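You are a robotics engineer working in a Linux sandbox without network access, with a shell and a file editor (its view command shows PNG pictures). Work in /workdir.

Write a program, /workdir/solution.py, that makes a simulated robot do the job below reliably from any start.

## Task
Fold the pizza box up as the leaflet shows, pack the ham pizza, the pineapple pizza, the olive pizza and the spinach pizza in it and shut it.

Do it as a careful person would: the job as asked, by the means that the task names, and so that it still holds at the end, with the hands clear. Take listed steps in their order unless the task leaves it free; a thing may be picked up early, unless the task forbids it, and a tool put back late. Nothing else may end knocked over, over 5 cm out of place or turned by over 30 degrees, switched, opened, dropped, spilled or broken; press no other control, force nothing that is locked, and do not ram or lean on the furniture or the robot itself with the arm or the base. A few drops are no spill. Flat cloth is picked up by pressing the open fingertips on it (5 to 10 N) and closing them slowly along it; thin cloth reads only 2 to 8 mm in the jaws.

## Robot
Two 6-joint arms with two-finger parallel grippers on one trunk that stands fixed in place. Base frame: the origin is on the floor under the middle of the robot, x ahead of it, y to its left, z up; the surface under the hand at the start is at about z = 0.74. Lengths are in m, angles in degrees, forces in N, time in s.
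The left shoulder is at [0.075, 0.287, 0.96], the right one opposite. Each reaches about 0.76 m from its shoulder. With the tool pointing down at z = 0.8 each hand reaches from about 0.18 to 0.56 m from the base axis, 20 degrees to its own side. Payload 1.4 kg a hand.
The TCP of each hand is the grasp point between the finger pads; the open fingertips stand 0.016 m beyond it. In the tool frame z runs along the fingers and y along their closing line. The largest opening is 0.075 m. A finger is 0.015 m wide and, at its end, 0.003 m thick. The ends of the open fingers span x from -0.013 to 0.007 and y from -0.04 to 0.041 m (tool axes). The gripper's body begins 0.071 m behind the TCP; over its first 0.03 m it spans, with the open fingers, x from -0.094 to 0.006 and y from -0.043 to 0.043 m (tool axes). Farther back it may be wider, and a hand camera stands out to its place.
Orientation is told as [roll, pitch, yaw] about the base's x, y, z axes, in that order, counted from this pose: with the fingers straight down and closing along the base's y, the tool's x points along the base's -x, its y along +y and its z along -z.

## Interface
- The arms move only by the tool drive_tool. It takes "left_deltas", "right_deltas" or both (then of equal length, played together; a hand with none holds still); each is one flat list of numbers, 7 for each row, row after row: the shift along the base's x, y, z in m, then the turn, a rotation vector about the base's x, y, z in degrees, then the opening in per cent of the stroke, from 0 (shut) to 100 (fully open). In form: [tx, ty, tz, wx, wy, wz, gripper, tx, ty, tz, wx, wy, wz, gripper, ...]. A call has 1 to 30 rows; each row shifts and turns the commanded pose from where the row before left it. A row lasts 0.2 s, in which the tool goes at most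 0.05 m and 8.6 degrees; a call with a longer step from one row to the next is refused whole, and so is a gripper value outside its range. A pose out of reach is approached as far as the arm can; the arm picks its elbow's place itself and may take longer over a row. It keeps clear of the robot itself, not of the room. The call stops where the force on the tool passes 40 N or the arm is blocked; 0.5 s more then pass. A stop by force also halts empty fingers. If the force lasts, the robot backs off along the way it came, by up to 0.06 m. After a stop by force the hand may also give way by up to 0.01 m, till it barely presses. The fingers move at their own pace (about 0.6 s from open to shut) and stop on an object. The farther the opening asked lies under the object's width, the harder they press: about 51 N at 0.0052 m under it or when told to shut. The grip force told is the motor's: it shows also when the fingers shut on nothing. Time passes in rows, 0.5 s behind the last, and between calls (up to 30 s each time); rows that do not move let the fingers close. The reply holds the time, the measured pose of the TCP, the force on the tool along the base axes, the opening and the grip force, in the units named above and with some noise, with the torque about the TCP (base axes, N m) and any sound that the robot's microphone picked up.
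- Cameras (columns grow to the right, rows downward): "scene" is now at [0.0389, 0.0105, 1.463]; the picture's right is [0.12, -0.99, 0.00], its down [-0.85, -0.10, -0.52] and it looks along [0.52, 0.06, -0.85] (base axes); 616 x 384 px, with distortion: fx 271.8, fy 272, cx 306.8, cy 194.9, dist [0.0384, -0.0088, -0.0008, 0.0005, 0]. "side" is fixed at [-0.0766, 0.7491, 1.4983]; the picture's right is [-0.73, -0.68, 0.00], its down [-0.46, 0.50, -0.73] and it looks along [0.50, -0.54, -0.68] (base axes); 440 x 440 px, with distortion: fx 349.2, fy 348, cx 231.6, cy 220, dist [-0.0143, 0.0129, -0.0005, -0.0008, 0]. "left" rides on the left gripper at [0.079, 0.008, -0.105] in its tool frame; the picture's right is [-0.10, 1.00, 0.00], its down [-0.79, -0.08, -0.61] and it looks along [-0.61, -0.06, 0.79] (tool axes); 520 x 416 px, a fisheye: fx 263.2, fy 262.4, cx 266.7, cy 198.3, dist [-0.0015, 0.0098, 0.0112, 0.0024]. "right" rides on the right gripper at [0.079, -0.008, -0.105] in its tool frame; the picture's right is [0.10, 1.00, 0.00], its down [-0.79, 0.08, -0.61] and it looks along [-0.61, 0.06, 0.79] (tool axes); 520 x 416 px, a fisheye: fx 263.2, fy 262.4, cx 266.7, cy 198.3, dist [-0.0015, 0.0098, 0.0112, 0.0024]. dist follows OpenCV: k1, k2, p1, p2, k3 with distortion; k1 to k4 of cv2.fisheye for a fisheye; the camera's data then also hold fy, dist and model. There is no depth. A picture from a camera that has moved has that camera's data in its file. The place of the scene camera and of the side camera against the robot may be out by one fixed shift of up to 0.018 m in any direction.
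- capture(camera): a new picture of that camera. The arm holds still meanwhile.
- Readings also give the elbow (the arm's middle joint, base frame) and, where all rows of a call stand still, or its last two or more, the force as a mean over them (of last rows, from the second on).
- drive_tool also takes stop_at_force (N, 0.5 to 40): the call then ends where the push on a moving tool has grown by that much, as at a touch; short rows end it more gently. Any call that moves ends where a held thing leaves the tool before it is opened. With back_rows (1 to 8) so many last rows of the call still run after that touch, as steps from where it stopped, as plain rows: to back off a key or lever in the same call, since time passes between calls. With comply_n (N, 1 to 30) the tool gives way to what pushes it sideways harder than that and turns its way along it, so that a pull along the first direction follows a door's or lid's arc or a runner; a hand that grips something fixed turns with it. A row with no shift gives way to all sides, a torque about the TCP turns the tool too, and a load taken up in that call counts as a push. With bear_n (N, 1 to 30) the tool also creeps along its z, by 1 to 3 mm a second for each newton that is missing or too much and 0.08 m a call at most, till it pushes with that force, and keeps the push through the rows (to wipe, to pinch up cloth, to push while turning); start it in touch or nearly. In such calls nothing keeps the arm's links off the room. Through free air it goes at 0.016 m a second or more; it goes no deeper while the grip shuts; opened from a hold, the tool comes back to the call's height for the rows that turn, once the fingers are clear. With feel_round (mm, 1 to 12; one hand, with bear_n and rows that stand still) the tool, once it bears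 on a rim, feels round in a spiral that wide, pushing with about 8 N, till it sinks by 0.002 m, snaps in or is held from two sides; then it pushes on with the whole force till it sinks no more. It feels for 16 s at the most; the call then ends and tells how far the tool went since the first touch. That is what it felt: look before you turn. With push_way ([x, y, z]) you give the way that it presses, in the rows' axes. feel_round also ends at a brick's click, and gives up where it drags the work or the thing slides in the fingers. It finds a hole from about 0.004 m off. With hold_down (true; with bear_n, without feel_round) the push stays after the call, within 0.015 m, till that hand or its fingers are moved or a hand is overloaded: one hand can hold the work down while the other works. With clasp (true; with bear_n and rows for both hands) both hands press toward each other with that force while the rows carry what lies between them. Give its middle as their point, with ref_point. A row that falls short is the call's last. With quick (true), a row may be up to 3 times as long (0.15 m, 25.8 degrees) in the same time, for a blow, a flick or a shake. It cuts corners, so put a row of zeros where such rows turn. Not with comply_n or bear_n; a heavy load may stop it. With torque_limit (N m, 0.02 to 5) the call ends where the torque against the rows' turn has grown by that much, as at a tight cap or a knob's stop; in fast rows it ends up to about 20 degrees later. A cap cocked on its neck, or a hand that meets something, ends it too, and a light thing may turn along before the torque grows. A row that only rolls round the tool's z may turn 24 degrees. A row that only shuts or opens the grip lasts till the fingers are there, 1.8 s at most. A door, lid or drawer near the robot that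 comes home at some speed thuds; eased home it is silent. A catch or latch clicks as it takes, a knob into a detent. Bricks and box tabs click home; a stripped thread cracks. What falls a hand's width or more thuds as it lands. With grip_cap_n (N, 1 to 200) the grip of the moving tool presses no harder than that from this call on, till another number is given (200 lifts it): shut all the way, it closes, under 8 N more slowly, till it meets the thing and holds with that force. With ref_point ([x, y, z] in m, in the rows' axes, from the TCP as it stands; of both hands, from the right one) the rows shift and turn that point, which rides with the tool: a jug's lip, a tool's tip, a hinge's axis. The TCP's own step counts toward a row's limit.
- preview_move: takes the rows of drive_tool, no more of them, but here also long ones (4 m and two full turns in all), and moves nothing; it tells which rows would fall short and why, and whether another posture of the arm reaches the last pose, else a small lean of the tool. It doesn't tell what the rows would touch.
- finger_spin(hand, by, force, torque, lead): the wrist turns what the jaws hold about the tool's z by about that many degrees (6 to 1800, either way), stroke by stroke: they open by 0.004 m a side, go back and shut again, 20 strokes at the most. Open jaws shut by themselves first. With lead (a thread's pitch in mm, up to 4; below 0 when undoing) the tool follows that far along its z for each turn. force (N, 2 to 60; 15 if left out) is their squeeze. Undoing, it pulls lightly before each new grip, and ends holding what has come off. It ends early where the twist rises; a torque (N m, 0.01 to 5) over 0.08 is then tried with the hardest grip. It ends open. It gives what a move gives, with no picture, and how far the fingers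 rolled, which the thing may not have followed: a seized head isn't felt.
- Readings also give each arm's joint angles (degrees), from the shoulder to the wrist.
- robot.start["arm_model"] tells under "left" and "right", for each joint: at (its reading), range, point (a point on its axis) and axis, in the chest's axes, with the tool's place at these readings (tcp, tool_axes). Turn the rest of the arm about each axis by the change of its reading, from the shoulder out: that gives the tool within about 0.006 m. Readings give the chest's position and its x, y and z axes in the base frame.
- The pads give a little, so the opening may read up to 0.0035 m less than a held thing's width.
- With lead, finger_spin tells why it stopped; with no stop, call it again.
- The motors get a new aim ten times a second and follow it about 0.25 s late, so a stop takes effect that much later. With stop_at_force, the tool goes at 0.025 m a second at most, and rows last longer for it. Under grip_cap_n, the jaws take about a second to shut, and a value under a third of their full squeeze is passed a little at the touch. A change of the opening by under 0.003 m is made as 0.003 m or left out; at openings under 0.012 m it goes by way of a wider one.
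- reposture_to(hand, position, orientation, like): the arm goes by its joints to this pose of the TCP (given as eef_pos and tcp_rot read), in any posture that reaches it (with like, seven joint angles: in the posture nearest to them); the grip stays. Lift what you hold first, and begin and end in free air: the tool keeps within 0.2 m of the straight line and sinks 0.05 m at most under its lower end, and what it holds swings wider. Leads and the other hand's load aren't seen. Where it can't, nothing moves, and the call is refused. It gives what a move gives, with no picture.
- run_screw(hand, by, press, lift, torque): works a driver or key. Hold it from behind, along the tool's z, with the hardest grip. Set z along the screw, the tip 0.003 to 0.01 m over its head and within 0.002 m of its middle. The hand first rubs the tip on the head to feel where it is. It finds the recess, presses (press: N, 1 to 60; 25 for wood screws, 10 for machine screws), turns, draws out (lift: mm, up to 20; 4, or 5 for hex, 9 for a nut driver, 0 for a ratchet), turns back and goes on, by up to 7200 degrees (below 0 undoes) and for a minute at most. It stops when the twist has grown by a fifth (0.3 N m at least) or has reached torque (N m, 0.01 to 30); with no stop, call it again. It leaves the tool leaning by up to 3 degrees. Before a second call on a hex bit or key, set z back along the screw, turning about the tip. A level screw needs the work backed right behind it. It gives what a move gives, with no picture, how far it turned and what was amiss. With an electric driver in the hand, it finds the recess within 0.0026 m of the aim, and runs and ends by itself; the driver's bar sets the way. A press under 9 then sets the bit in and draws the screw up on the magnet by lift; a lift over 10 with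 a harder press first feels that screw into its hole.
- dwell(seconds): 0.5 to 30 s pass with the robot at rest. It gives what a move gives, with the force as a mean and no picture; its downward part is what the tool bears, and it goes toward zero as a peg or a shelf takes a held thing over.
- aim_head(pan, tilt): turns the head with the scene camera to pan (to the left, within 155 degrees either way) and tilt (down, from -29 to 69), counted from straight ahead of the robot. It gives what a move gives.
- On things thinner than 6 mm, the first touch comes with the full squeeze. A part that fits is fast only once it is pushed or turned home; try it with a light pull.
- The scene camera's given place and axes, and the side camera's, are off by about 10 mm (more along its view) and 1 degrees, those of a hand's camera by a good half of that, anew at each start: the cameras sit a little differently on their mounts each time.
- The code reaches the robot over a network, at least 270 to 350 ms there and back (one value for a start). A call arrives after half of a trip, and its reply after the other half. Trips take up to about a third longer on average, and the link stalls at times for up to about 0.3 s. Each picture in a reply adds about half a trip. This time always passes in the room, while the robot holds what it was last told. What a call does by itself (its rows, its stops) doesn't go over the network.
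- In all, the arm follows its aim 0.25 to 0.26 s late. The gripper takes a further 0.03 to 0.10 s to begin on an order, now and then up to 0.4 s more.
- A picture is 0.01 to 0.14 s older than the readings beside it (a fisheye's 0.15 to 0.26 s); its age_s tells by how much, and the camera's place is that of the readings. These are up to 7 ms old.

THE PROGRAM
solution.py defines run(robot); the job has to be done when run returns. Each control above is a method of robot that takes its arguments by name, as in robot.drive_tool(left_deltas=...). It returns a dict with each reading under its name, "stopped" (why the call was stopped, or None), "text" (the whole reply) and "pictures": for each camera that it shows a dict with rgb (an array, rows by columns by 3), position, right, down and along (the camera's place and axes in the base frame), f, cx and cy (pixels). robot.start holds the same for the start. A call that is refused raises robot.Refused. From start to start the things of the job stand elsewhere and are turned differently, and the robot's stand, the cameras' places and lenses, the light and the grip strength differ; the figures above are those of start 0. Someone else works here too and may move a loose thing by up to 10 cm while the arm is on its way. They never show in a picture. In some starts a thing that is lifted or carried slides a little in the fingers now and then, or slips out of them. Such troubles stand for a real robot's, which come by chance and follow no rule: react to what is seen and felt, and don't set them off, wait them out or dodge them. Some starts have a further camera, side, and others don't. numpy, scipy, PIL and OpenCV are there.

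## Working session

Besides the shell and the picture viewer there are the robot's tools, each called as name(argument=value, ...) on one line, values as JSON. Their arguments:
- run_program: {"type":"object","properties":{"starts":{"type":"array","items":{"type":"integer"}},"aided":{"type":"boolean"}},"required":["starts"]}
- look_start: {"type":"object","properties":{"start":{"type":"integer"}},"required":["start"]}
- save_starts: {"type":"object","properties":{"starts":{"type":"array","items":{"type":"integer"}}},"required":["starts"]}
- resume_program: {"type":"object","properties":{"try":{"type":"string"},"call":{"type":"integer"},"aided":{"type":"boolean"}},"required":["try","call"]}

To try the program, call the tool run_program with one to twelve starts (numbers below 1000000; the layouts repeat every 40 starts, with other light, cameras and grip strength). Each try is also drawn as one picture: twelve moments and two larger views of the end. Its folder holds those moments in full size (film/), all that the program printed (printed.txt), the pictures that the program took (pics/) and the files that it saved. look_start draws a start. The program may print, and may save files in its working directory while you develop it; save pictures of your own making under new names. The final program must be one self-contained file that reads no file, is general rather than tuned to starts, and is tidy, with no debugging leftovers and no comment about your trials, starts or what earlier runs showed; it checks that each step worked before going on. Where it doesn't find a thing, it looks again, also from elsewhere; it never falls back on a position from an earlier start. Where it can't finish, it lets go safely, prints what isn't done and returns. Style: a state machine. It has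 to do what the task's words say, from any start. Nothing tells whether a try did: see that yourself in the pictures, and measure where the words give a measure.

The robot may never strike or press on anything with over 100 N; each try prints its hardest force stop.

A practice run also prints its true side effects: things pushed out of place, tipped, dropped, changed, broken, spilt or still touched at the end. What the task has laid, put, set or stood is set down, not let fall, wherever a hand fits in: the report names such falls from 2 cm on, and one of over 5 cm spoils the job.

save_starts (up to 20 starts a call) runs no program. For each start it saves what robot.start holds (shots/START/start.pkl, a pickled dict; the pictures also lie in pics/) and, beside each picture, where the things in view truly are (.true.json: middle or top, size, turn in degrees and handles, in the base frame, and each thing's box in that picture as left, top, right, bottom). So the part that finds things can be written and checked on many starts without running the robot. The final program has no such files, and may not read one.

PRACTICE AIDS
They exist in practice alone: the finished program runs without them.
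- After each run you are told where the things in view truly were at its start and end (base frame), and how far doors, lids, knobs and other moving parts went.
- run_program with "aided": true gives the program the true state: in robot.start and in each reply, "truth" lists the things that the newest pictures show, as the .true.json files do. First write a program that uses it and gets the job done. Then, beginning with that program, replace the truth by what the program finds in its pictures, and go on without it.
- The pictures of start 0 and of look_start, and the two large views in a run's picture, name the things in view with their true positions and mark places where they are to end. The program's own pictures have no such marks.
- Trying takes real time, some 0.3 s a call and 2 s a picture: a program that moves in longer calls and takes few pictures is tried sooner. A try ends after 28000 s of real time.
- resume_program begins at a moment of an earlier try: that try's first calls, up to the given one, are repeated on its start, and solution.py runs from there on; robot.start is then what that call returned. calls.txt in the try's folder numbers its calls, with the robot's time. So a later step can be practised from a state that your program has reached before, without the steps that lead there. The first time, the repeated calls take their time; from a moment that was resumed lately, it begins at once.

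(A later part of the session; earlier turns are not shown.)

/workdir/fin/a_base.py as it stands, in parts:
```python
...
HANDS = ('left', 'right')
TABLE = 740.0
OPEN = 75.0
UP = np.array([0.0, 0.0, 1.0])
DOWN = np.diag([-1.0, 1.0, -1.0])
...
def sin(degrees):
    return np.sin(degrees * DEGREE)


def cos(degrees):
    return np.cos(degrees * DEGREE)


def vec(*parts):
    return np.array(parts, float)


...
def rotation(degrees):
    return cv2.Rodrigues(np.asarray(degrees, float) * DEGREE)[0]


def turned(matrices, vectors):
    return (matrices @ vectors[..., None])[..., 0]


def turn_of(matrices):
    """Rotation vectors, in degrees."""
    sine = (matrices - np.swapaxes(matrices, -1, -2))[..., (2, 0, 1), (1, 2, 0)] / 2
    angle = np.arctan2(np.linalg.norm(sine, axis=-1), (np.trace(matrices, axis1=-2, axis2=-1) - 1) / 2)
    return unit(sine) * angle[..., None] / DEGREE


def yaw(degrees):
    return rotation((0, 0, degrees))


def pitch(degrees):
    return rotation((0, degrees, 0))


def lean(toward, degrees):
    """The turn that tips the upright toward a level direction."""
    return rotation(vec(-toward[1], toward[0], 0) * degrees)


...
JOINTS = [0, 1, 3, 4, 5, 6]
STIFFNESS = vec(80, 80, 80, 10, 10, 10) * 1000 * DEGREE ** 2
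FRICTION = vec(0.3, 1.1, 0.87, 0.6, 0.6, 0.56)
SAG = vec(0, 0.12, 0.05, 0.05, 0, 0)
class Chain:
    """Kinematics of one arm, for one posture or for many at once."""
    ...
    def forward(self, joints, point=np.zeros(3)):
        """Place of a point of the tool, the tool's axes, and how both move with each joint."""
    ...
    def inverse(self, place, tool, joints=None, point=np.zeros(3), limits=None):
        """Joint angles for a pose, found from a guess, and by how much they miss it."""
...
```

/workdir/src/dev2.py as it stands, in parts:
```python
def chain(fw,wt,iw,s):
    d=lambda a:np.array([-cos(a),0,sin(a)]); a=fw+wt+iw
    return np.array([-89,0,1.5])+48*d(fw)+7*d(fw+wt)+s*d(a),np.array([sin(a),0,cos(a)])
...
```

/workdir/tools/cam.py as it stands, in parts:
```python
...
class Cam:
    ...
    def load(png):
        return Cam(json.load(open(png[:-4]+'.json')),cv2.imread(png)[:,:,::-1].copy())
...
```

```bash
cd /workdir; for r in 047 048 049 062; do echo == $r; sed -n '/^def run/,$p' runs/${r}_start0/solution.py; cut -c1-150 runs/${r}_start0/printed.txt; done; python3 - <<'E'
import pickle
l=pickle.load(open('runs/064_start4/log.pkl','rb'))
r=l[1][0]; print(r.keys()); print(r['truth'][0]); print([t['name'] for t in l[0][0]['truth']])
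E
```

```text
== 047
def run(robot):
    b=B(robot,('046_start0',222)); b.frame=b.box(); P=b.P; R=RF; v=0
    b.strict=False
    hold_off(b,'right')
    N=lambda z,t,gap,F=(0,0),**k:P(-85.5,v,z,R(t),gap,0,F=(F[0],0,F[1]),sp=0.04,**k)
    b.go('loosen',left=N(31,0,16),hold=2)
    b.frame=b.box()
    b.go('down',left=N(9,0,16,(0,-5)),hold=3)
    b.frame=b.box()
    for cap in (15,30,200):
        b.go('squeeze',left=N(9,0,10,(0,-5),grip=True),hold=6,cap=cap)
    b.pic('left')
    wait(b,10); b.show('held')
    for k in range(2):
        b.go('loosen',left=N(9,0,14),hold=2)
        b.go('squeeze',left=N(9,0,10,(0,-10),grip=True),hold=4)
    b.go('open',left=N(9,0,50),hold=2)
    b.pic('left')
    b.save()
224 loosen L[-83 -2 30] e[0 -2 -1] F[7 -2 -1] M[1 0 -1] w15/3 | 438 148 742 -3 fw=90 iw=127 lbe=94 lfe=90 ls=89 rbe=93 rfe=90 rs=89 wt=37 
225 down L[-85 -1 9] e[-2 -2 0] F[-1 -1 -9] M[0 -1 1] w15/5 | 435 149 741 -2 iw=125 rbe=92 wt=46 
226 squeeze L[-87 -2 7] e[-1 -1 -2] F[-4 0 -2] M[1 -1 2] w9/22 | 435 150 742 -2 fw=91 iw=122 wt=58 
227 squeeze L[-87 -2 7] e[-1 -1 -2] F[-5 1 -1] M[1 -1 1] w8/36 | 435 150 742 -2 iw=121 
228 squeeze L[-87 -2 7] e[-1 -1 -2] F[-5 1 0] M[1 -1 1] w8/36 | 435 150 742 -2  
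230 held | 434 151 742 -2  
231 loosen L[-85 -1 7] e[-1 0 -2] F[-3 -1 3] M[1 0 1] w13/5 | 433 152 742 -1 fw=90 iw=123 wt=51 
232 squeeze L[-88 -1 6] e[-3 1 -3] F[-4 0 -5] M[2 -1 1] w8/50 | 434 153 742 -1 fw=91 iw=122 wt=57 
233 loosen L[-84 -1 6] e[-3 2 -3] F[-4 1 3] M[0 0 1] w14/5 | 430 154 742 -1 fw=90 iw=124 wt=49 
234 squeeze L[-87 -2 5] e[-5 3 -4] F[-4 -1 -5] M[1 -2 1] w8/50 | 432 155 742 -1 fw=91 iw=122 ls=90 wt=57 
235 open L[-80 -1 8] e[-7 2 -1] F[0 0 1] M[1 0 0] w50/0 | 423 155 742 0 fw=84 iw=101 lfe=89 ls=89 rfe=89 wt=36 
== 048
def run(robot):
    b=B(robot,('047_start0',235)); b.frame=b.box(); P=b.P; R=RF; v=0
    b.strict=False
    b.go('out',left=[P(-73,0,10,R(0),75),P(-73,0,100,R(0),75)])
    b.frame=b.box()
    G=lambda z,F=0,**k:P(-107,0,z,Y(20),40,0,F=(F*0.25,0,-F),**k)
    b.go('over',left=[G(100),G(60)],hold=1)
    b.go('touch',left=G(48,sp=0.04),hold=1)
    b.pic('left')
    for F in (8,16,22,26,30,33,36):
        b.go('F%d'%F,left=G(46,F),hold=2)
    b.pic('left')
    b.go('off',left=[G(48),G(100)])
    b.pic('left'); b.show('end')
    b.save()
236 out L[-81 1 101] e[8 -1 1] F[1 0 3] M[0 1 0] w75/0 | 439 153 741 0 fw=52 iw=90 lbe=94 lfe=88 ls=89 rbe=92 rfe=87 rs=89 wt=30 
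STOP None ['left hand out of reach, approached as far as the arm can: row 10 (row 10: the arm would meet the other arm; short by 0.001 m and 3.0 degre
237 over L[-103 2 99] e[0 0 0] F[8 -3 0] M[1 1 0] w50/0 | 439 153 741 0  
STOP None ['left hand out of reach, approached as far as the arm can: row 1 (row 1: the arm would meet the other arm; short by 0.01 m and 6.0 degrees)
238 touch L[-104 2 100] e[0 0 0] F[8 -2 0] M[2 1 1] w40/0 | 439 153 741 0  
STOP None ['left hand out of reach, approached as far as the arm can: row 1 (row 1: the arm would meet the other arm; short by 0.02 m and 7.0 degrees)
240 F8 L[-104 2 100] e[0 0 0] F[8 -3 0] M[1 1 0] w40/0 | 439 153 741 0  
STOP None ['left hand out of reach, approached as far as the arm can: row 1 (row 1: the arm would meet the other arm; short by 0.023 m and 7.0 degrees
241 F16 L[-104 2 100] e[0 0 0] F[8 -2 -1] M[2 1 1] w40/0 | 439 153 741 0  
STOP None ['left hand out of reach, approached as far as the arm can: row 1 (row 1: the arm would meet the other arm; short by 0.029 m and 7.0 degrees
242 F22 L[-104 2 100] e[0 0 0] F[7 -2 -1] M[1 1 1] w40/0 | 439 153 741 0  
STOP None ['left hand out of reach, approached as far as the arm can: row 1 (row 1: the arm would meet the other arm; short by 0.028 m and 6.0 degrees
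243 F26 L[-104 2 101] e[0 0 0] F[8 -3 0] M[1 1 1] w40/0 | 439 153 741 0  
STOP None ['left hand out of reach, approached as far as the arm can: row 1 (row 1: the arm would meet the other arm; short by 0.026 m and 5.0 degrees
244 F30 L[-104 2 101] e[0 0 0] F[8 -2 0] M[1 1 1] w40/1 | 439 153 741 0  
STOP None ['left hand out of reach, approached as far as the arm can: row 1 (row 1: the arm would meet the other arm; short by 0.027 m and 5.0 degrees
245 F33 L[-104 2 101] e[0 0 0] F[8 -3 0] M[2 1 1] w40/0 | 439 153 741 0  
STOP None ['left hand out of reach, approached as far as the arm can: row 1 (row 1: the arm would meet the other arm; short by 0.025 m and 5.0 degrees
246 F36 L[-104 2 101] e[0 0 0] F[8 -3 0] M[1 1 1] w40/0 | 439 153 741 0  
STOP None ['left hand out of reach, approached as far as the arm can: row 1 (row 1: the arm would meet the other arm; short by 0.014 m and 7.0 degrees
248 off L[-104 2 101] e[0 0 0] F[7 -3 0] M[1 1 1] w40/0 | 439 153 741 0  
249 end | 439 153 741 0  
== 049
def run(robot):
    b=B(robot,('047_start0',234)); b.frame=b.box(); P=b.P; R=RF; v=0
    b.go('park',right=P(0,-300,200))
    N=lambda v,z,s,gap,F=0,**k:P(-85.5,v,z,R(0,s),gap,0,F=(0,0,-F),**{'sp':0.05,**k})
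    b.L.want.gap=0.009
    b.go('loosen',left=N(0,8,-20,15),hold=2)
    b.frame=b.box()
    b.go('over',left=[N(25,20,0,15),N(55,34,30,15)],hold=2)
    b.frame=b.box()
    b.pic('left')
    b.go('close',left=N(55,34,30,11),hold=2)
    for z in (26,20,14):
        b.go('down',left=N(55,z,30,11,3),hold=2)
    b.pic('left'); b.pic()
    b.save()
235 park R[3 -296 196] e[3 4 -4] F[2 0 3] M[-1 0 1] w0/39 | 432 155 742 -1 fw=91 iw=122 lbe=94 lfe=90 ls=90 rbe=92 rfe=90 rs=89 wt=57 
236 loosen L[-84 1 7] e[-2 0 -1] F[-5 2 4] M[0 -1 1] w14/4 | 428 156 742 0 fw=90 iw=124 wt=48 
237 over L[-86 1 30] e[3 -6 -4] F[5 -4 -2] M[2 -1 2] w14/4 | 431 204 766 0 iw=123 wt=49 
STOP stopped in row 7 (left hand): the held thing left the tool; the commanded pose is now the measured one []
239 close L[-88 3 31] e[-2 -5 -3] F[1 0 0] M[1 0 1] w9/41 | 431 250 768 -1 bw=2 fw=91 iw=122 rs=90 wt=57 
== 062
def run(robot):
    b=B(robot,('061_start0',404)); b.frame=b.box(); P=b.P
    b.go('',right=P(0,-350,220))
    K=shut(b,37)
    b.go('160',left=[K(158,19,60),K(160,19,46)],hold=2); b.pic('left'); b.show('')
    b.save()
406 land L[274 7 107] e[-11 7 -5] F[6 -3 -1] M[-1 0 -1] w75/0 MISS 0.082 | 317 87 741 5 bw=37 fw=89 iw=92 lbe=93 lfe=90 llw=88 ls=89 flap=69 rbe=92 rf
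407 55 L[232 -1 157] e[-5 3 -2] F[-10 6 -3] M[-1 0 0] w75/0 MISS 0.013 | 295 85 741 6 bw=49 
408 70 L[170 -2 186] e[-2 1 0] F[-7 4 -3] M[0 0 1] w75/0 | 287 85 741 7 bw=66 lid=3 
409 85 L[105 1 195] e[-5 1 -3] F[-6 5 -3] M[0 -1 1] w75/0 | 287 85 741 7 bw=82 lid=5 
410 100 L[62 3 187] e[-5 3 -2] F[-7 4 -2] M[0 -1 1] w75/0 | 287 85 741 7 bw=91 lid=11 
411 115 L[32 2 168] e[-4 2 -1] F[-5 3 -3] M[0 0 1] w75/0 | 287 85 741 7 lid=26 
412 130 L[10 3 141] e[-4 3 -2] F[-5 4 -1] M[0 0 1] w75/0 | 287 85 741 7 lid=41 
413 150 L[-16 4 109] e[-5 5 -3] F[-4 4 -2] M[0 -1 1] w75/0 | 284 85 741 7 lid=61 
STOP stopped in row 3 (left hand): the held thing left the tool; the commanded pose is now the measured one ["left hand out of reach, approached as fa
415 160 L[-19 4 106] e[3 4 12] F[0 1 0] M[0 0 0] w58/2 | 283 85 741 7 lid=63 flap=101 
dict_keys(['stopped', 'text', 'clock', 'left_eef_pos', 'left_tcp_rot', 'left_wrist_force', 'left_mean force', 'left_moment', 'left_width', 'left_grasp_force', 'left_joint angles', 'left_elbow', 'right_eef_pos', 'right_tcp_rot', 'right_wrist_force', 'right_mean force', 'right_moment', 'right_width', 'right_grasp_force', 'right_joint angles', 'right_elbow', "left joints allow a turn about the tool's z of", "right joints allow a turn about the tool's z of", 'chest position', 'chest axes', 'head pan, tilt', 'truth'])
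{'name': 'pizza box', 'centre': [0.371, 0.069, 0.741], 'size': [0.188, 0.178, 0.003], 'yaw': -98.0, 'tilt': 0, 'foot_top_z': [0.74, 0.743]}
['pizza box', 'ham pizza', 'pizza box inside', 'pineapple pizza', 'olive pizza', 'spinach pizza', 'pizza box front wall', 'small beech board', 'pizza box wall top', 'pizza box inner wall', 'pizza box left side', 'pizza box left front ear', 'pizza box right side', 'pizza box right front ear', 'pizza box back wall', 'pizza box left back ear']
```

```bash
cd /workdir; cat > fin/e_motion.py <<'E'


# ---------------------------------------------------------------- poses and the room for them

FULL_GRIP = 200
TIP, PADS, PALM_EDGE = (-1, 16), (-1, 12), (-90, -71)
ON_TABLE = (vec(0, 0, TABLE), np.eye(3))

# Slices through the hand and its camera: z, least and greatest x, half width, share of the opening added to it.
SLICES = [(16, -6, 5, 3, 0.5), (-2, -20, 6, 8, 0.5), (-20, -36, 6, 16, 0.5), (-38, -50, 6, 22, 0.5), (-55, -66, 6, 27, 0.5),
          (-72, -94, 6, 27, 0.5), (-72, -94, 6, 43, 0), (-101, -94, 6, 45, 0), (-135, -76, -12, 30, 0),
          (-175, -76, -12, 30, 0), (-215, -76, -12, 30, 0), (-96, 68, 104, 20, 0), (-125, 60, 104, 20, 0)]
HAND = np.array([(x, side * half, z) for z, *ends, half, _ in SLICES for x in ends for side in (-1, 1)], float)
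JAWS = np.array([(0, side * share, 0) for *_, share in SLICES for _ in range(2) for side in (-1, 1)])


@dataclass
class Pose:
    """Where a spot of the hand is to be, how the tool is turned from straight down, and what it does there."""
    place: np.ndarray
    turn: np.ndarray = field(default_factory=lambda: np.eye(3))
    gap: float = 0.0
    finger: float = 0.0  # the spot lies on the finger at -1 or 1, or between them
    push: np.ndarray = field(default_factory=lambda: np.zeros(3))
    spot: tuple = TIP
    speed: float = 150.0
    grip: bool = False  # the jaws are told to shut, and the gap is what they should meet
    cap: float = FULL_GRIP
    hold: float = 0.0  # seconds

    @property
    def tool(self):
        return self.turn @ DOWN

    @property
    def point(self):
        return vec(self.spot[0], self.finger * self.gap / 2, self.spot[1])

    def but(self, **changes):
        return replace(self, **changes)

    def moved(self, shift, **changes):
        return self.but(place=self.place + shift, **changes)

    def free(self, shift, **changes):
        """The same pose, shifted, with nothing pressed or held."""
        return self.moved(shift, **{'push': np.zeros(3), 'speed': 150.0, 'grip': False, 'cap': FULL_GRIP, 'hold': 0.0, **changes})

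    def within(self, frame):
        origin, axes = frame
        return self.but(place=origin + axes @ self.place, turn=axes @ self.turn, push=axes @ self.push)


def block(frame, low, high):
    """A solid, as the normals and offsets of its faces."""
    origin, axes = frame
    normals = np.r_[axes.T, -axes.T]
    return normals, np.r_[high, np.negative(low)] + normals @ origin


def clearance(points, solids):
    """How far the nearest of some points is from the nearest solid."""
    return np.min([(points @ normals.T - offsets).max(-1).min(-1) for normals, offsets in solids], 0)


def table_frame(x, y, heading):
    return vec(x, y, TABLE), yaw(heading)


STAND = block(ON_TABLE, (-999, -999, -999), (160, 999, 108))


class Arm:
    """Turns wanted poses into rows, allowing for the joints' offsets, friction and give."""

    def __init__(self, name, start, belief):
        self.name, self.belief, self.side = name, belief, 1 if name == 'left' else -1
        self.chain = Chain(start['arm_model'][name], np.array(start['chest position']))
        self.limits = self.chain.limits + [[1], [-1]]
        self.read(start)
        self.relax()

    def read(self, reply):
        tool = Rotation.from_euler('xyz', reply[self.name + '_tcp_rot'], degrees=True).as_matrix() @ DOWN
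        self.measured = 1000 * np.array(reply[self.name + '_eef_pos']), tool
        self.read_joints = self.chain.inverse(*self.measured, np.array(reply[self.name + '_joint angles'])[JOINTS])[0]
        self.width = 1000 * reply[self.name + '_width']

    def relax(self):
        """Take the pose that the arm is in as the wanted one."""
        self.sent, self.wanted, self.lead, self.trim = self.measured, self.read_joints, np.zeros(6), np.zeros(6)
        place, tool, _ = self.chain.forward(self.joints, Pose(UP).point)
        self.want = Pose(place, tool @ DOWN, self.width)

    @property
    def offset(self):
        return self.belief.state[OFFSET[self.name]]

    @property
    def joints(self):
        return self.read_joints + self.offset

    def place(self, **changes):
        """Where the wanted pose's spot is."""
        return self.chain.forward(self.joints, self.want.but(gap=self.width, **changes).point)[0]

    def solve(self, places, tools, points, guess=None):
        """The joint readings for poses, within the joints' ranges, and by how much they miss."""
        joints, miss = self.chain.inverse(places, tools, guess if guess is None else guess + self.offset, points, self.limits + self.offset)
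        return joints - self.offset, miss

    def give(self, readings, points, pushes):
        """How much farther the joints have to be sent to exert a force."""
        rates = self.chain.forward(readings + self.offset, points)[2][..., :3, :]
        return turned(np.swapaxes(rates, -1, -2), pushes) / STIFFNESS

    def room(self, readings, gaps, solids, give=0):
        """The least of the hand's distances from the solids and the stand, and of the joints' from their stops."""
        hand = HAND + np.asarray(gaps)[..., None, None] * JAWS
        (place, tool, _), (aim, aim_tool, _) = self.chain.forward(readings + self.offset), self.chain.forward(readings + give)
        stops = np.min([bound for joints in (readings, readings + give) for bound in (joints - self.limits[0], self.limits[1] - joints)], (0, -1))
        return np.min([clearance(place[..., None, :] + hand @ np.swapaxes(tool, -1, -2), solids),
                       clearance(aim[..., None, :] + hand @ np.swapaxes(aim_tool, -1, -2), [STAND]),
                       3 * stops, 140 - np.linalg.norm(aim - self.chain.forward(readings)[0], axis=-1)], 0)

    def room_for(self, poses, frames, solids):
        """The room that the tightest of some poses leaves, in each of many frames."""
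        origins, axes = (part[:, None] for part in frames)
        places, tools, points, pushes, gaps = (np.array([getattr(pose, name) for pose in poses]) for name in ('place', 'tool', 'point', 'push', 'gap'))
        readings, miss = self.solve(origins + turned(axes, places), axes @ tools, points)
        return (self.room(readings, gaps, solids, self.give(readings, points, turned(axes, pushes))) - miss).min(1)

    def aim(self, readings, gap, give=0):
        readings = readings + self.trim
        self.lead, self.wanted = np.clip(self.lead + (readings - self.wanted) / 0.15, -1, 1), readings
        self.last_aim = *self.chain.forward(np.clip(readings + SAG + FRICTION * self.lead + give, *self.limits))[:2], gap
        return self.last_aim

    def toward(self, goal):
        """Aims, one for each row, that take the wanted pose straight to a goal."""
        old, self.want, aims = self.want, goal, []
        if old.cap < FULL_GRIP <= goal.cap:
            old = old.but(gap=self.width)
        twist = turn_of(goal.turn @ old.turn.T)
        count = 1 + int(max(np.linalg.norm(goal.place - old.place) / (0.2 * goal.speed), np.linalg.norm(twist) / 7,
                            np.linalg.norm(goal.push - old.push) / 5, abs(goal.gap - old.gap) / 20))
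        for share in np.arange(1, count + 1) / count:
            place, point, push, gap = ((1 - share) * getattr(old, name) + share * getattr(goal, name) for name in ('place', 'point', 'push', 'gap'))
            readings = self.solve(place, rotation(share * twist) @ old.tool, point, self.wanted)[0]
            aims.append(self.aim(readings, 0 if goal.grip else gap, self.give(readings, point, push)))
        return aims + aims[-1:] * round(goal.hold / 0.2)

    def route(self, goal, solids):
        """Aims that take the hand over or round the solids to a goal, by the joints."""
        home, best = vec(300, 170 * self.side), None
        heights, pulls = np.array([(height, pull) for height in (0, 110, 150, 200, 250) for pull in (0, 0.6)]).T
        stations = [np.tile(self.wanted, (len(heights), 1))]
        for pose, share in ((self.want, 0), (self.want, 1), (goal, 1), (goal, 0)):
            places = np.c_[pose.place[:2] + share * pulls[:, None] * (home - pose.place[:2]), np.maximum(pose.place[2], TABLE + heights)]
            stations.append(self.solve(places, np.tile(pose.tool, (len(places), 1, 1)), pose.point)[0])
        stations.append(np.tile(self.solve(goal.place, goal.tool, goal.point)[0], (len(heights), 1)))
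        for way in np.swapaxes(stations, 0, 1):
            places, _, _ = self.chain.forward(way)
            times = np.maximum(np.linalg.norm(np.diff(places, axis=0), axis=1) / (0.28 * goal.speed), np.abs(np.diff(way, axis=0)).max(1) / 7)
            path = np.concatenate([np.linspace(a, b, int(time + 1.9))[1:] for a, b, time in zip(way, way[1:], times)] + [way[-1:]])
            cost = len(path) + np.sum(np.maximum(30 - self.room(path, np.full(len(path), goal.gap), solids), 0) ** 2) / 40
            if best is None or cost < best[0]:
                best = cost, path
        self.want, self.trim = goal, np.zeros(6)
        aims = [self.aim(readings, 0 if goal.grip else goal.gap) for readings in best[1]]
        return aims + aims[-1:] * round(goal.hold / 0.2)

    def correct(self, limit):
        """Send the joints on by what they lag behind, up to some degrees in all."""
        wanted = self.solve(self.want.place, self.want.tool, self.want.point, self.wanted)[0]
        self.trim = np.clip(self.trim + wanted - self.read_joints, -limit, limit)

    def rows(self, aims):
        """Rows for drive_tool, and the aim that each of them serves."""
        rows, owners = [], []
        for k, (place, tool, gap) in enumerate(aims):
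            shift, twist = place - self.sent[0], turn_of(tool @ self.sent[1].T)
            count = 1 + int(max(np.linalg.norm(shift) / 49, np.linalg.norm(twist) / 8.5))
            rows += [[*shift / count / 1000, *twist / count, np.clip(100 * gap / OPEN, 0, 100)]] * count
            owners += [k] * count
            self.sent = place, tool
        return np.array(rows), owners
E
cat > fin/f_moves.py <<'E'


# ---------------------------------------------------------------- the moves, in the box frame

LEFT, RIGHT, FRONT, BACK = 1, -1, -1, 1
WALL = 48.0
SIDE_NAMES, END_NAMES = {LEFT: 'left', RIGHT: 'right'}, {FRONT: 'front', BACK: 'back'}
ACROSS = yaw(-90)


def press(place, turn, force):
    """Shut fingers come along their axis and hold the floor down."""
    down = Pose(vec(*place, CARD), turn, speed=40)
    return [down.free(90 * turn[:, 2]), down.free(10 * turn[:, 2], hold=0.2), down, down.but(push=-force * UP, hold=0.2)]


@dataclass
class Flap:
    """A panel that one hand folds: one finger holds the card down inside the crease, the other rolls the panel over."""
    panel: str
    hinge: np.ndarray
    out: np.ndarray
    width: float
    turn: np.ndarray
    goal: float
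    deepest: float = 31.0
    force: float = 23.0

    def pose(self, inset, roll, gap, load=1.0, z=CARD, share=0.0, **more):
        turn, inner = lean(self.out, roll) @ self.turn, -np.sign(self.turn[:, 1] @ self.out)
        place = self.hinge - inset * self.out + z * UP - inner * share * gap * turn[:, 1]
        return Pose(place, turn, gap, inner * (1 - 2 * share), -load * self.force * (UP + 0.15 * self.out), **more)

    def view(self):
        return Pose(self.hinge - 62 * self.out + 95 * UP, self.turn, OPEN)

    def inset(self, angle):
        return min(18, 64 - self.width) if angle < 6 else min(self.deepest, 69 - self.width * cos(angle))

    def approach(self, angle):
        return self.pose(self.inset(angle), 2, OPEN, 0, 22 + self.width * sin(angle), hold=0.2)

    def stroke(self, angle):
        """From the flat, the panel's edge is pinched and lifted; later it is pushed over, and held for the card to yield."""
        inset = self.inset(angle)
        if angle < 6:
            span = inset + self.width
            moves = [self.pose(inset, 3.5, min(span + 9, OPEN), 0, 0, speed=60), self.pose(inset, 3.5, min(span + 9, OPEN), share=0.35, hold=0.2),
                     self.pose(inset, 3.5, span - 1, share=0.3, grip=True, cap=16, hold=0.6), self.pose(inset, -28, span - 5, grip=True, cap=16)]
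        else:
            deep = inset > 26
            moves = [self.pose(inset, 0, OPEN, 0, 0, speed=60), self.pose(inset, 0, OPEN, hold=0.2),
                     self.pose(inset, 0, inset + 30, cap=12, hold=0.6), self.pose(inset, -19, 0.45 * inset + 33, cap=12, hold=0.2)]
            if deep:
                moves += [self.pose(inset, -34, 0.4 * inset + 21, cap=16, hold=0.4),
                          self.pose(inset, np.interp(inset, (32, 42), (-42, -50)), 20, grip=True, cap=np.interp(inset, (32, 42), (20, 26)), hold=11),
                          self.pose(inset, -38, 48, 0.6)]
            else:
                moves += [self.pose(inset, -40, 0.4 * inset + 30, cap=12, hold=0.4)]
        return moves + [self.pose(inset, -20, 70, 0.2), self.pose(inset, -3, OPEN, 0, 12), self.pose(inset, 0, OPEN, 0, 80)]

    def needs(self):
        return {'left': [self.view(), *self.stroke(0)[1:4:2], *self.stroke(90)[1:6:4]]}


def side_walls(side):
    return [Flap(f'{SIDE_NAMES[side]} side', vec(u, 94 * side, 0), vec(0, side, 0), WALL, pitch(slant), 85, deepest=42)
            for u, slant in ((-10, 0), (-10, -12), (15, 8), (-30, -20))]


def wings(side):
    return [Flap(f'{SIDE_NAMES[side]} wing', vec(u, 90.5 * side, 0), vec(0, side, 0), 39.5, pitch(slant), 86)
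            for u, slant in ((228, 0), (225, -12), (222, -22))]


def inner_walls():
    return [Flap('inner wall', vec(-144.5, 18, 0), vec(-1, 0, 0), 46.5, ACROSS @ pitch(slant), 82, deepest=28) for slant in (0, -12)]


def lid_flaps():
    return [Flap('flap', vec(305, 0, 0), vec(1, 0, 0), 40.5, ACROSS @ pitch(slant), 70, force=17) for slant in (-15, -25, 0)]


@dataclass
class Ear:
    """An ear is swept in by the shut fingers, then pinched toward its side wall, while the other hand holds the floor."""
    side: int
    end: int

    def __post_init__(self):
        self.hand, self.helper = HANDS[::self.side]
        self.panel = f'{self.hand} {END_NAMES[self.end]} ear'
        self.goal = 82 if self.end == FRONT else 88

    def ways(self, angle):
        """Along the ear, and the way that it turns."""
        return vec(self.end * cos(angle), -self.side * sin(angle), 0), vec(-self.end * sin(angle), -self.side * cos(angle), 0)

    def holder(self):
        return press((0, -35 * self.side), lean((0, -self.side), 25), 13)

    def view(self):
        return Pose(vec(95 * self.end, 80 * self.side, 105), lean((0, self.side), 12), OPEN)

    def swept(self, angle, load=1.0, **more):
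        tilt, slant, twist = (25, -5, 0) if self.end == BACK else (10, -22, 97) if self.side == LEFT else (25, -5, 160)
        along, ahead = self.ways(angle)
        place = vec(86 * self.end, 94 * self.side, np.interp(angle, (35, 80), (10, 16))) + 38 * along - 6 * ahead
        push = load * np.interp(angle, (-10, 20, 150), (0, 1, 3.5)) * ahead
        return Pose(place, lean((0, self.side), tilt) @ pitch(slant) @ yaw(twist), push=push, speed=80, **more)

    def sweep(self):
        moves = [*map(self.swept, (-35, 0, 25, 50, 65, 80)), self.swept(95, hold=1.6), self.swept(75, 0.5), self.swept(55, 0), self.swept(30, 0)]
        return [moves[0].free(70 * UP), *moves, moves[-1].free(60 * UP)]

    def pinched(self, angle, load=1.0, **more):
        """The inner finger's nearest corner lies on the ear, and the outer finger backs the side wall."""
        tilt, slant = {(LEFT, BACK): (3, -10), (LEFT, FRONT): (3, 0), (RIGHT, BACK): (12, -25), (RIGHT, FRONT): (12, -10)}[self.side, self.end]
        turn, z = lean((0, self.side), tilt) @ pitch(slant), np.interp(angle, (50, 100), (30, 34))
        corners = []
        for x, flare in ((5, 0), (-5, -0.84)):
            for face in (0, -self.side):
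                corner, edge = turn @ DOWN @ vec(x, 3 * face, 0), turn @ DOWN @ vec(flare, 0.305 * face, -1)
                corners += [corner, corner + edge * (WALL - z - corner[2]) / edge[2]]
        along, ahead = self.ways(angle)
        depths = np.array(corners) @ ahead
        contact = np.average(corners, 0, np.exp(depths / 1.5))
        place = vec(86 * self.end, 94 * self.side, z) + (41 - contact @ along) * along - (CARD / 2 + depths.max()) * ahead
        gap = (95.5 + np.interp(angle, (110, 130), (10, -1)) - self.side * place[1]) / cos(tilt)
        push = vec(-self.end * load * np.interp(angle, (60, 100, 150), (0, 2.5, 1.5)), 0, 0)
        return Pose(place, turn, gap, -self.side, push, speed=60, **more)

    def pinch(self, extra=0):
        moves = [*map(self.pinched, (28, 60, 85, 110, 130)), self.pinched((143 if self.end == FRONT else 157) + extra, hold=10),
                 self.pinched(125, 0.5), self.pinched(110, 0.5), self.pinched(90, 0), self.pinched(70, 0)]
        return [moves[0].free(45 * UP), *moves, moves[-1].free(50 * UP)]

    def needs(self):
        return {self.hand: [self.view(), *map(self.swept, (-35, 50, 95)), *map(self.pinched, (28, 143))], self.helper: self.holder()[::3]}


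class FrontWall:
    """With the inner wall standing, the front wall is a hook: it is lifted, raised against the ears and rolled over them."""
    MIDDLE, RIDGE = 12, -85.5

    @staticmethod
    def turn(tilt, slant=-20):
        return lean((-1, 0), tilt) @ ACROSS @ pitch(slant)

    def holder(self):
        return press((5, -40), lean((0, -1), 30), 16)

    def view(self):
        return Pose(vec(-125, self.MIDDLE, 105), self.turn(0), OPEN)

    def lifted(self, angle, load=0.0, **more):
        """The standing inner wall is pinched, with the front wall at an angle."""
        along, ahead = vec(-cos(angle), 0, sin(angle)), vec(sin(angle), 0, cos(angle))
        place = vec(-89, self.MIDDLE, CARD / 2) + 55.5 * along + 25 * ahead
        return Pose(place, self.turn(-angle), CARD, push=load * ahead, speed=60, grip=True, cap=15, **more)

    def lift(self):
        return [self.lifted(0).free(55 * UP, gap=40), self.lifted(0).free(0, gap=40, hold=0.2), self.lifted(0, hold=0.8),
                self.lifted(15, 1.5), self.lifted(30, 1.5), self.lifted(46, 1.5, hold=1.6), self.lifted(21), self.lifted(21).free(0, gap=30),
                Pose(vec(-163, self.MIDDLE, 30), self.turn(0), OPEN, -1)]

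    def raised(self, angle, load=1.0):
        """The near finger's face bears the hook's corner."""
        tilt, overlap = np.interp(angle, (20, 65, 84), (14, 32, 45)), np.interp(angle, (20, 60, 84), (14, 20, 24))
        corner = vec(-88 - 56 * cos(angle) - 1.5 * sin(angle), self.MIDDLE, 1.5 + 55 * sin(angle))
        along = vec(sin(tilt), 0, -cos(tilt)) if tilt < 90 - angle else vec(cos(angle), 0, -sin(angle))
        push = load * np.interp(angle, (20, 50, 84), (3, 4, 5)) * vec(sin(angle), 0, 0.5 * cos(angle))
        return Pose(corner + overlap * along, self.turn(tilt), OPEN, -1, push, speed=60)

    def roll(self):
        """The near finger keeps the front wall up, and the far one presses the inner wall over and down."""
        steps = [(30, 45, 75, 5, 0), (30, 45, 50, 4, 0), (30, 40, 43, 4, 2), (29, 33, 37, 3, 3), (28, 24, 30, 3, 4), (26, 16, 24, 3, 3), (24, 8, 17, 2, 2), (22, 0, 10, 2, 0)]
        return [Pose(vec(-92, self.MIDDLE, z), self.turn(tilt), gap, -1, vec(ahead, 0, -down), speed=60, cap=30, hold=0.4) for z, tilt, gap, ahead, down in steps]

    def straddle(self, v, z, gap, force=0.0, slant=-20, **more):
        return Pose(vec(self.RIDGE, v, z), self.turn(0, slant), gap, push=-force * UP, speed=50, **more)

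    def slide(self):
        return [self.straddle(self.MIDDLE, 22, 20, hold=0.2), self.straddle(self.MIDDLE, 10, 20, 3), self.straddle(48, 10, 22, 0, -15), self.straddle(48, CARD, 22, 8, -15, hold=0.4)]

    def lock(self, force):
        """The palm's edge presses the ridge down while the jaws bring the tabs over their slots."""
        palm = Pose(vec(self.RIDGE, -65, 54), self.turn(0, 23), 12, push=-20 * UP, spot=PALM_EDGE, speed=50)
        return [self.straddle(48, CARD, 14, 10, -15), self.straddle(48, CARD, 14, 10, 15), palm,
                palm.but(push=-force * UP, hold=0.6), palm.but(push=-force * UP, grip=True, cap=5, hold=1.4)]

    def needs(self):
        return {'left': [self.view(), self.lifted(46), self.raised(20), self.roll()[0], self.slide()[-1], self.lock(32)[-1]], 'right': self.holder()[::3]}


def on_lid(wall, lid, along, off, v=0.0):
    """A point along the lid and off its inner face, and the way that the lid turns."""
    ahead = vec(-sin(wall + lid), 0, cos(wall + lid))
    return vec(89 + WALL * cos(wall) + along * cos(wall + lid), v, CARD / 2 + WALL * sin(wall) + along * sin(wall + lid)) + off * ahead, ahead


class BackWall:
    """The back wall is raised with the lid, which is held by its left wing."""

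    def holder(self):
        return press((-40, -45), lean((-1, 0), 8) @ yaw(90) @ pitch(-27), 13)

    def view(self):
        return Pose(vec(200, 40, 200), pitch(-20), OPEN)

    def held(self, angle, load=0.0, off=18, **more):
        place, ahead = on_lid(min(angle, 90), max(angle - 90, 0), 108, off, 90.5)
        return Pose(place, pitch(np.interp(angle, (0, 100), (-12, -72))), CARD, push=load * ahead, speed=100, grip=True, cap=12, **more)

    def bend(self):
        return [self.held(0, off=85).free(0, gap=40), self.held(0).free(0, gap=40, hold=0.2), self.held(0, hold=0.8),
                *(self.held(angle, 1.2) for angle in (15, 30, 45, 60, 75, 90)), self.held(100, 1.2, hold=10),
                self.held(85), self.held(70), self.held(55, hold=0.2), self.held(55).free(0, gap=30), self.held(55, off=80).free(0, gap=30)]

    def needs(self):
        return {'left': [self.held(angle) for angle in (0, 30, 60, 100)], 'right': self.holder()[::3]}


@dataclass
class Lid:
    """The far finger hooks the lid's end and draws it over; then the near finger tucks the flap in."""
    slant: float

    def hooked(self, wall, lid, load=1.0):
        corner, ahead = on_lid(wall, lid, 168, -2)
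        return Pose(corner - 18 * UP, FrontWall.turn(0, self.slant), OPEN, 1, load * ahead, speed=100)

    def pressed(self, angle, tilt=0, gap=OPEN, force=1.5, hold=0.0):
        place, ahead = on_lid(90, angle - 90, np.interp(angle, (90, 130), (148, 120)), -3)
        return Pose(place, FrontWall.turn(tilt, self.slant), gap, 1, force * ahead, speed=80, hold=hold)

    def view(self, wall, lid):
        return self.hooked(wall, lid).free(vec(5, 0, 85))

    def draw(self, wall, lid):
        hook = self.hooked(wall, lid)
        moves = [hook.free(vec(22, 0, 45)), hook.free(vec(22, 0, 0), hold=0.2), hook, *(self.hooked(angle, lid) for angle in (60, 75) if angle > wall + 5)]
        return moves + [self.pressed(angle) for angle in (100, 115, 130) if angle > max(wall, 75) + lid + 10 or angle == 130]

    def tuck(self):
        return [self.pressed(140, 5), self.pressed(150, 10, hold=0.2), self.pressed(158, 19, 64), self.pressed(160, 19, 56, hold=0.4),
                self.pressed(168, 23, 54, hold=0.4), self.pressed(172, 18, 54, hold=0.4), self.pressed(173, 14, 62), self.pressed(175, 5, hold=0.4),
                self.pressed(180, force=4, hold=0.4), self.pressed(180, force=8, hold=8)]

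    def needs(self, wall, lid, tuck=True):
        return {'left': self.draw(wall, lid)[1:] + self.tuck()[3:6] * tuck}


@dataclass
class Slot:
    """A pizza's place in the box, and how the hand is turned to set it down there."""
    u: float
    v: float
    twist: float
    slant: float

    def pose(self):
        return holding_pizza(vec(self.u, self.v, CARD), self.twist, self.slant)

    def needs(self):
        return {'right': [self.pose().but(gap=62), self.pose().free(100 * UP, gap=OPEN)]}


def holding_pizza(foot, twist, slant):
    return Pose(foot + 6 * UP, yaw(twist) @ pitch(slant), 2 * PIZZA_RADIUS - 8, spot=PADS, grip=True, cap=4.5)


def wall_grips():
    """Ways to take the box by its left side wall."""
    return [Pose(vec(u, 94, 28), pitch(slant), CARD, grip=True, cap=20, speed=90) for u, slant in ((35, -5), (35, -20), (0, -20), (-35, -22), (45, 10))]
E
```

```text
(no output)
```

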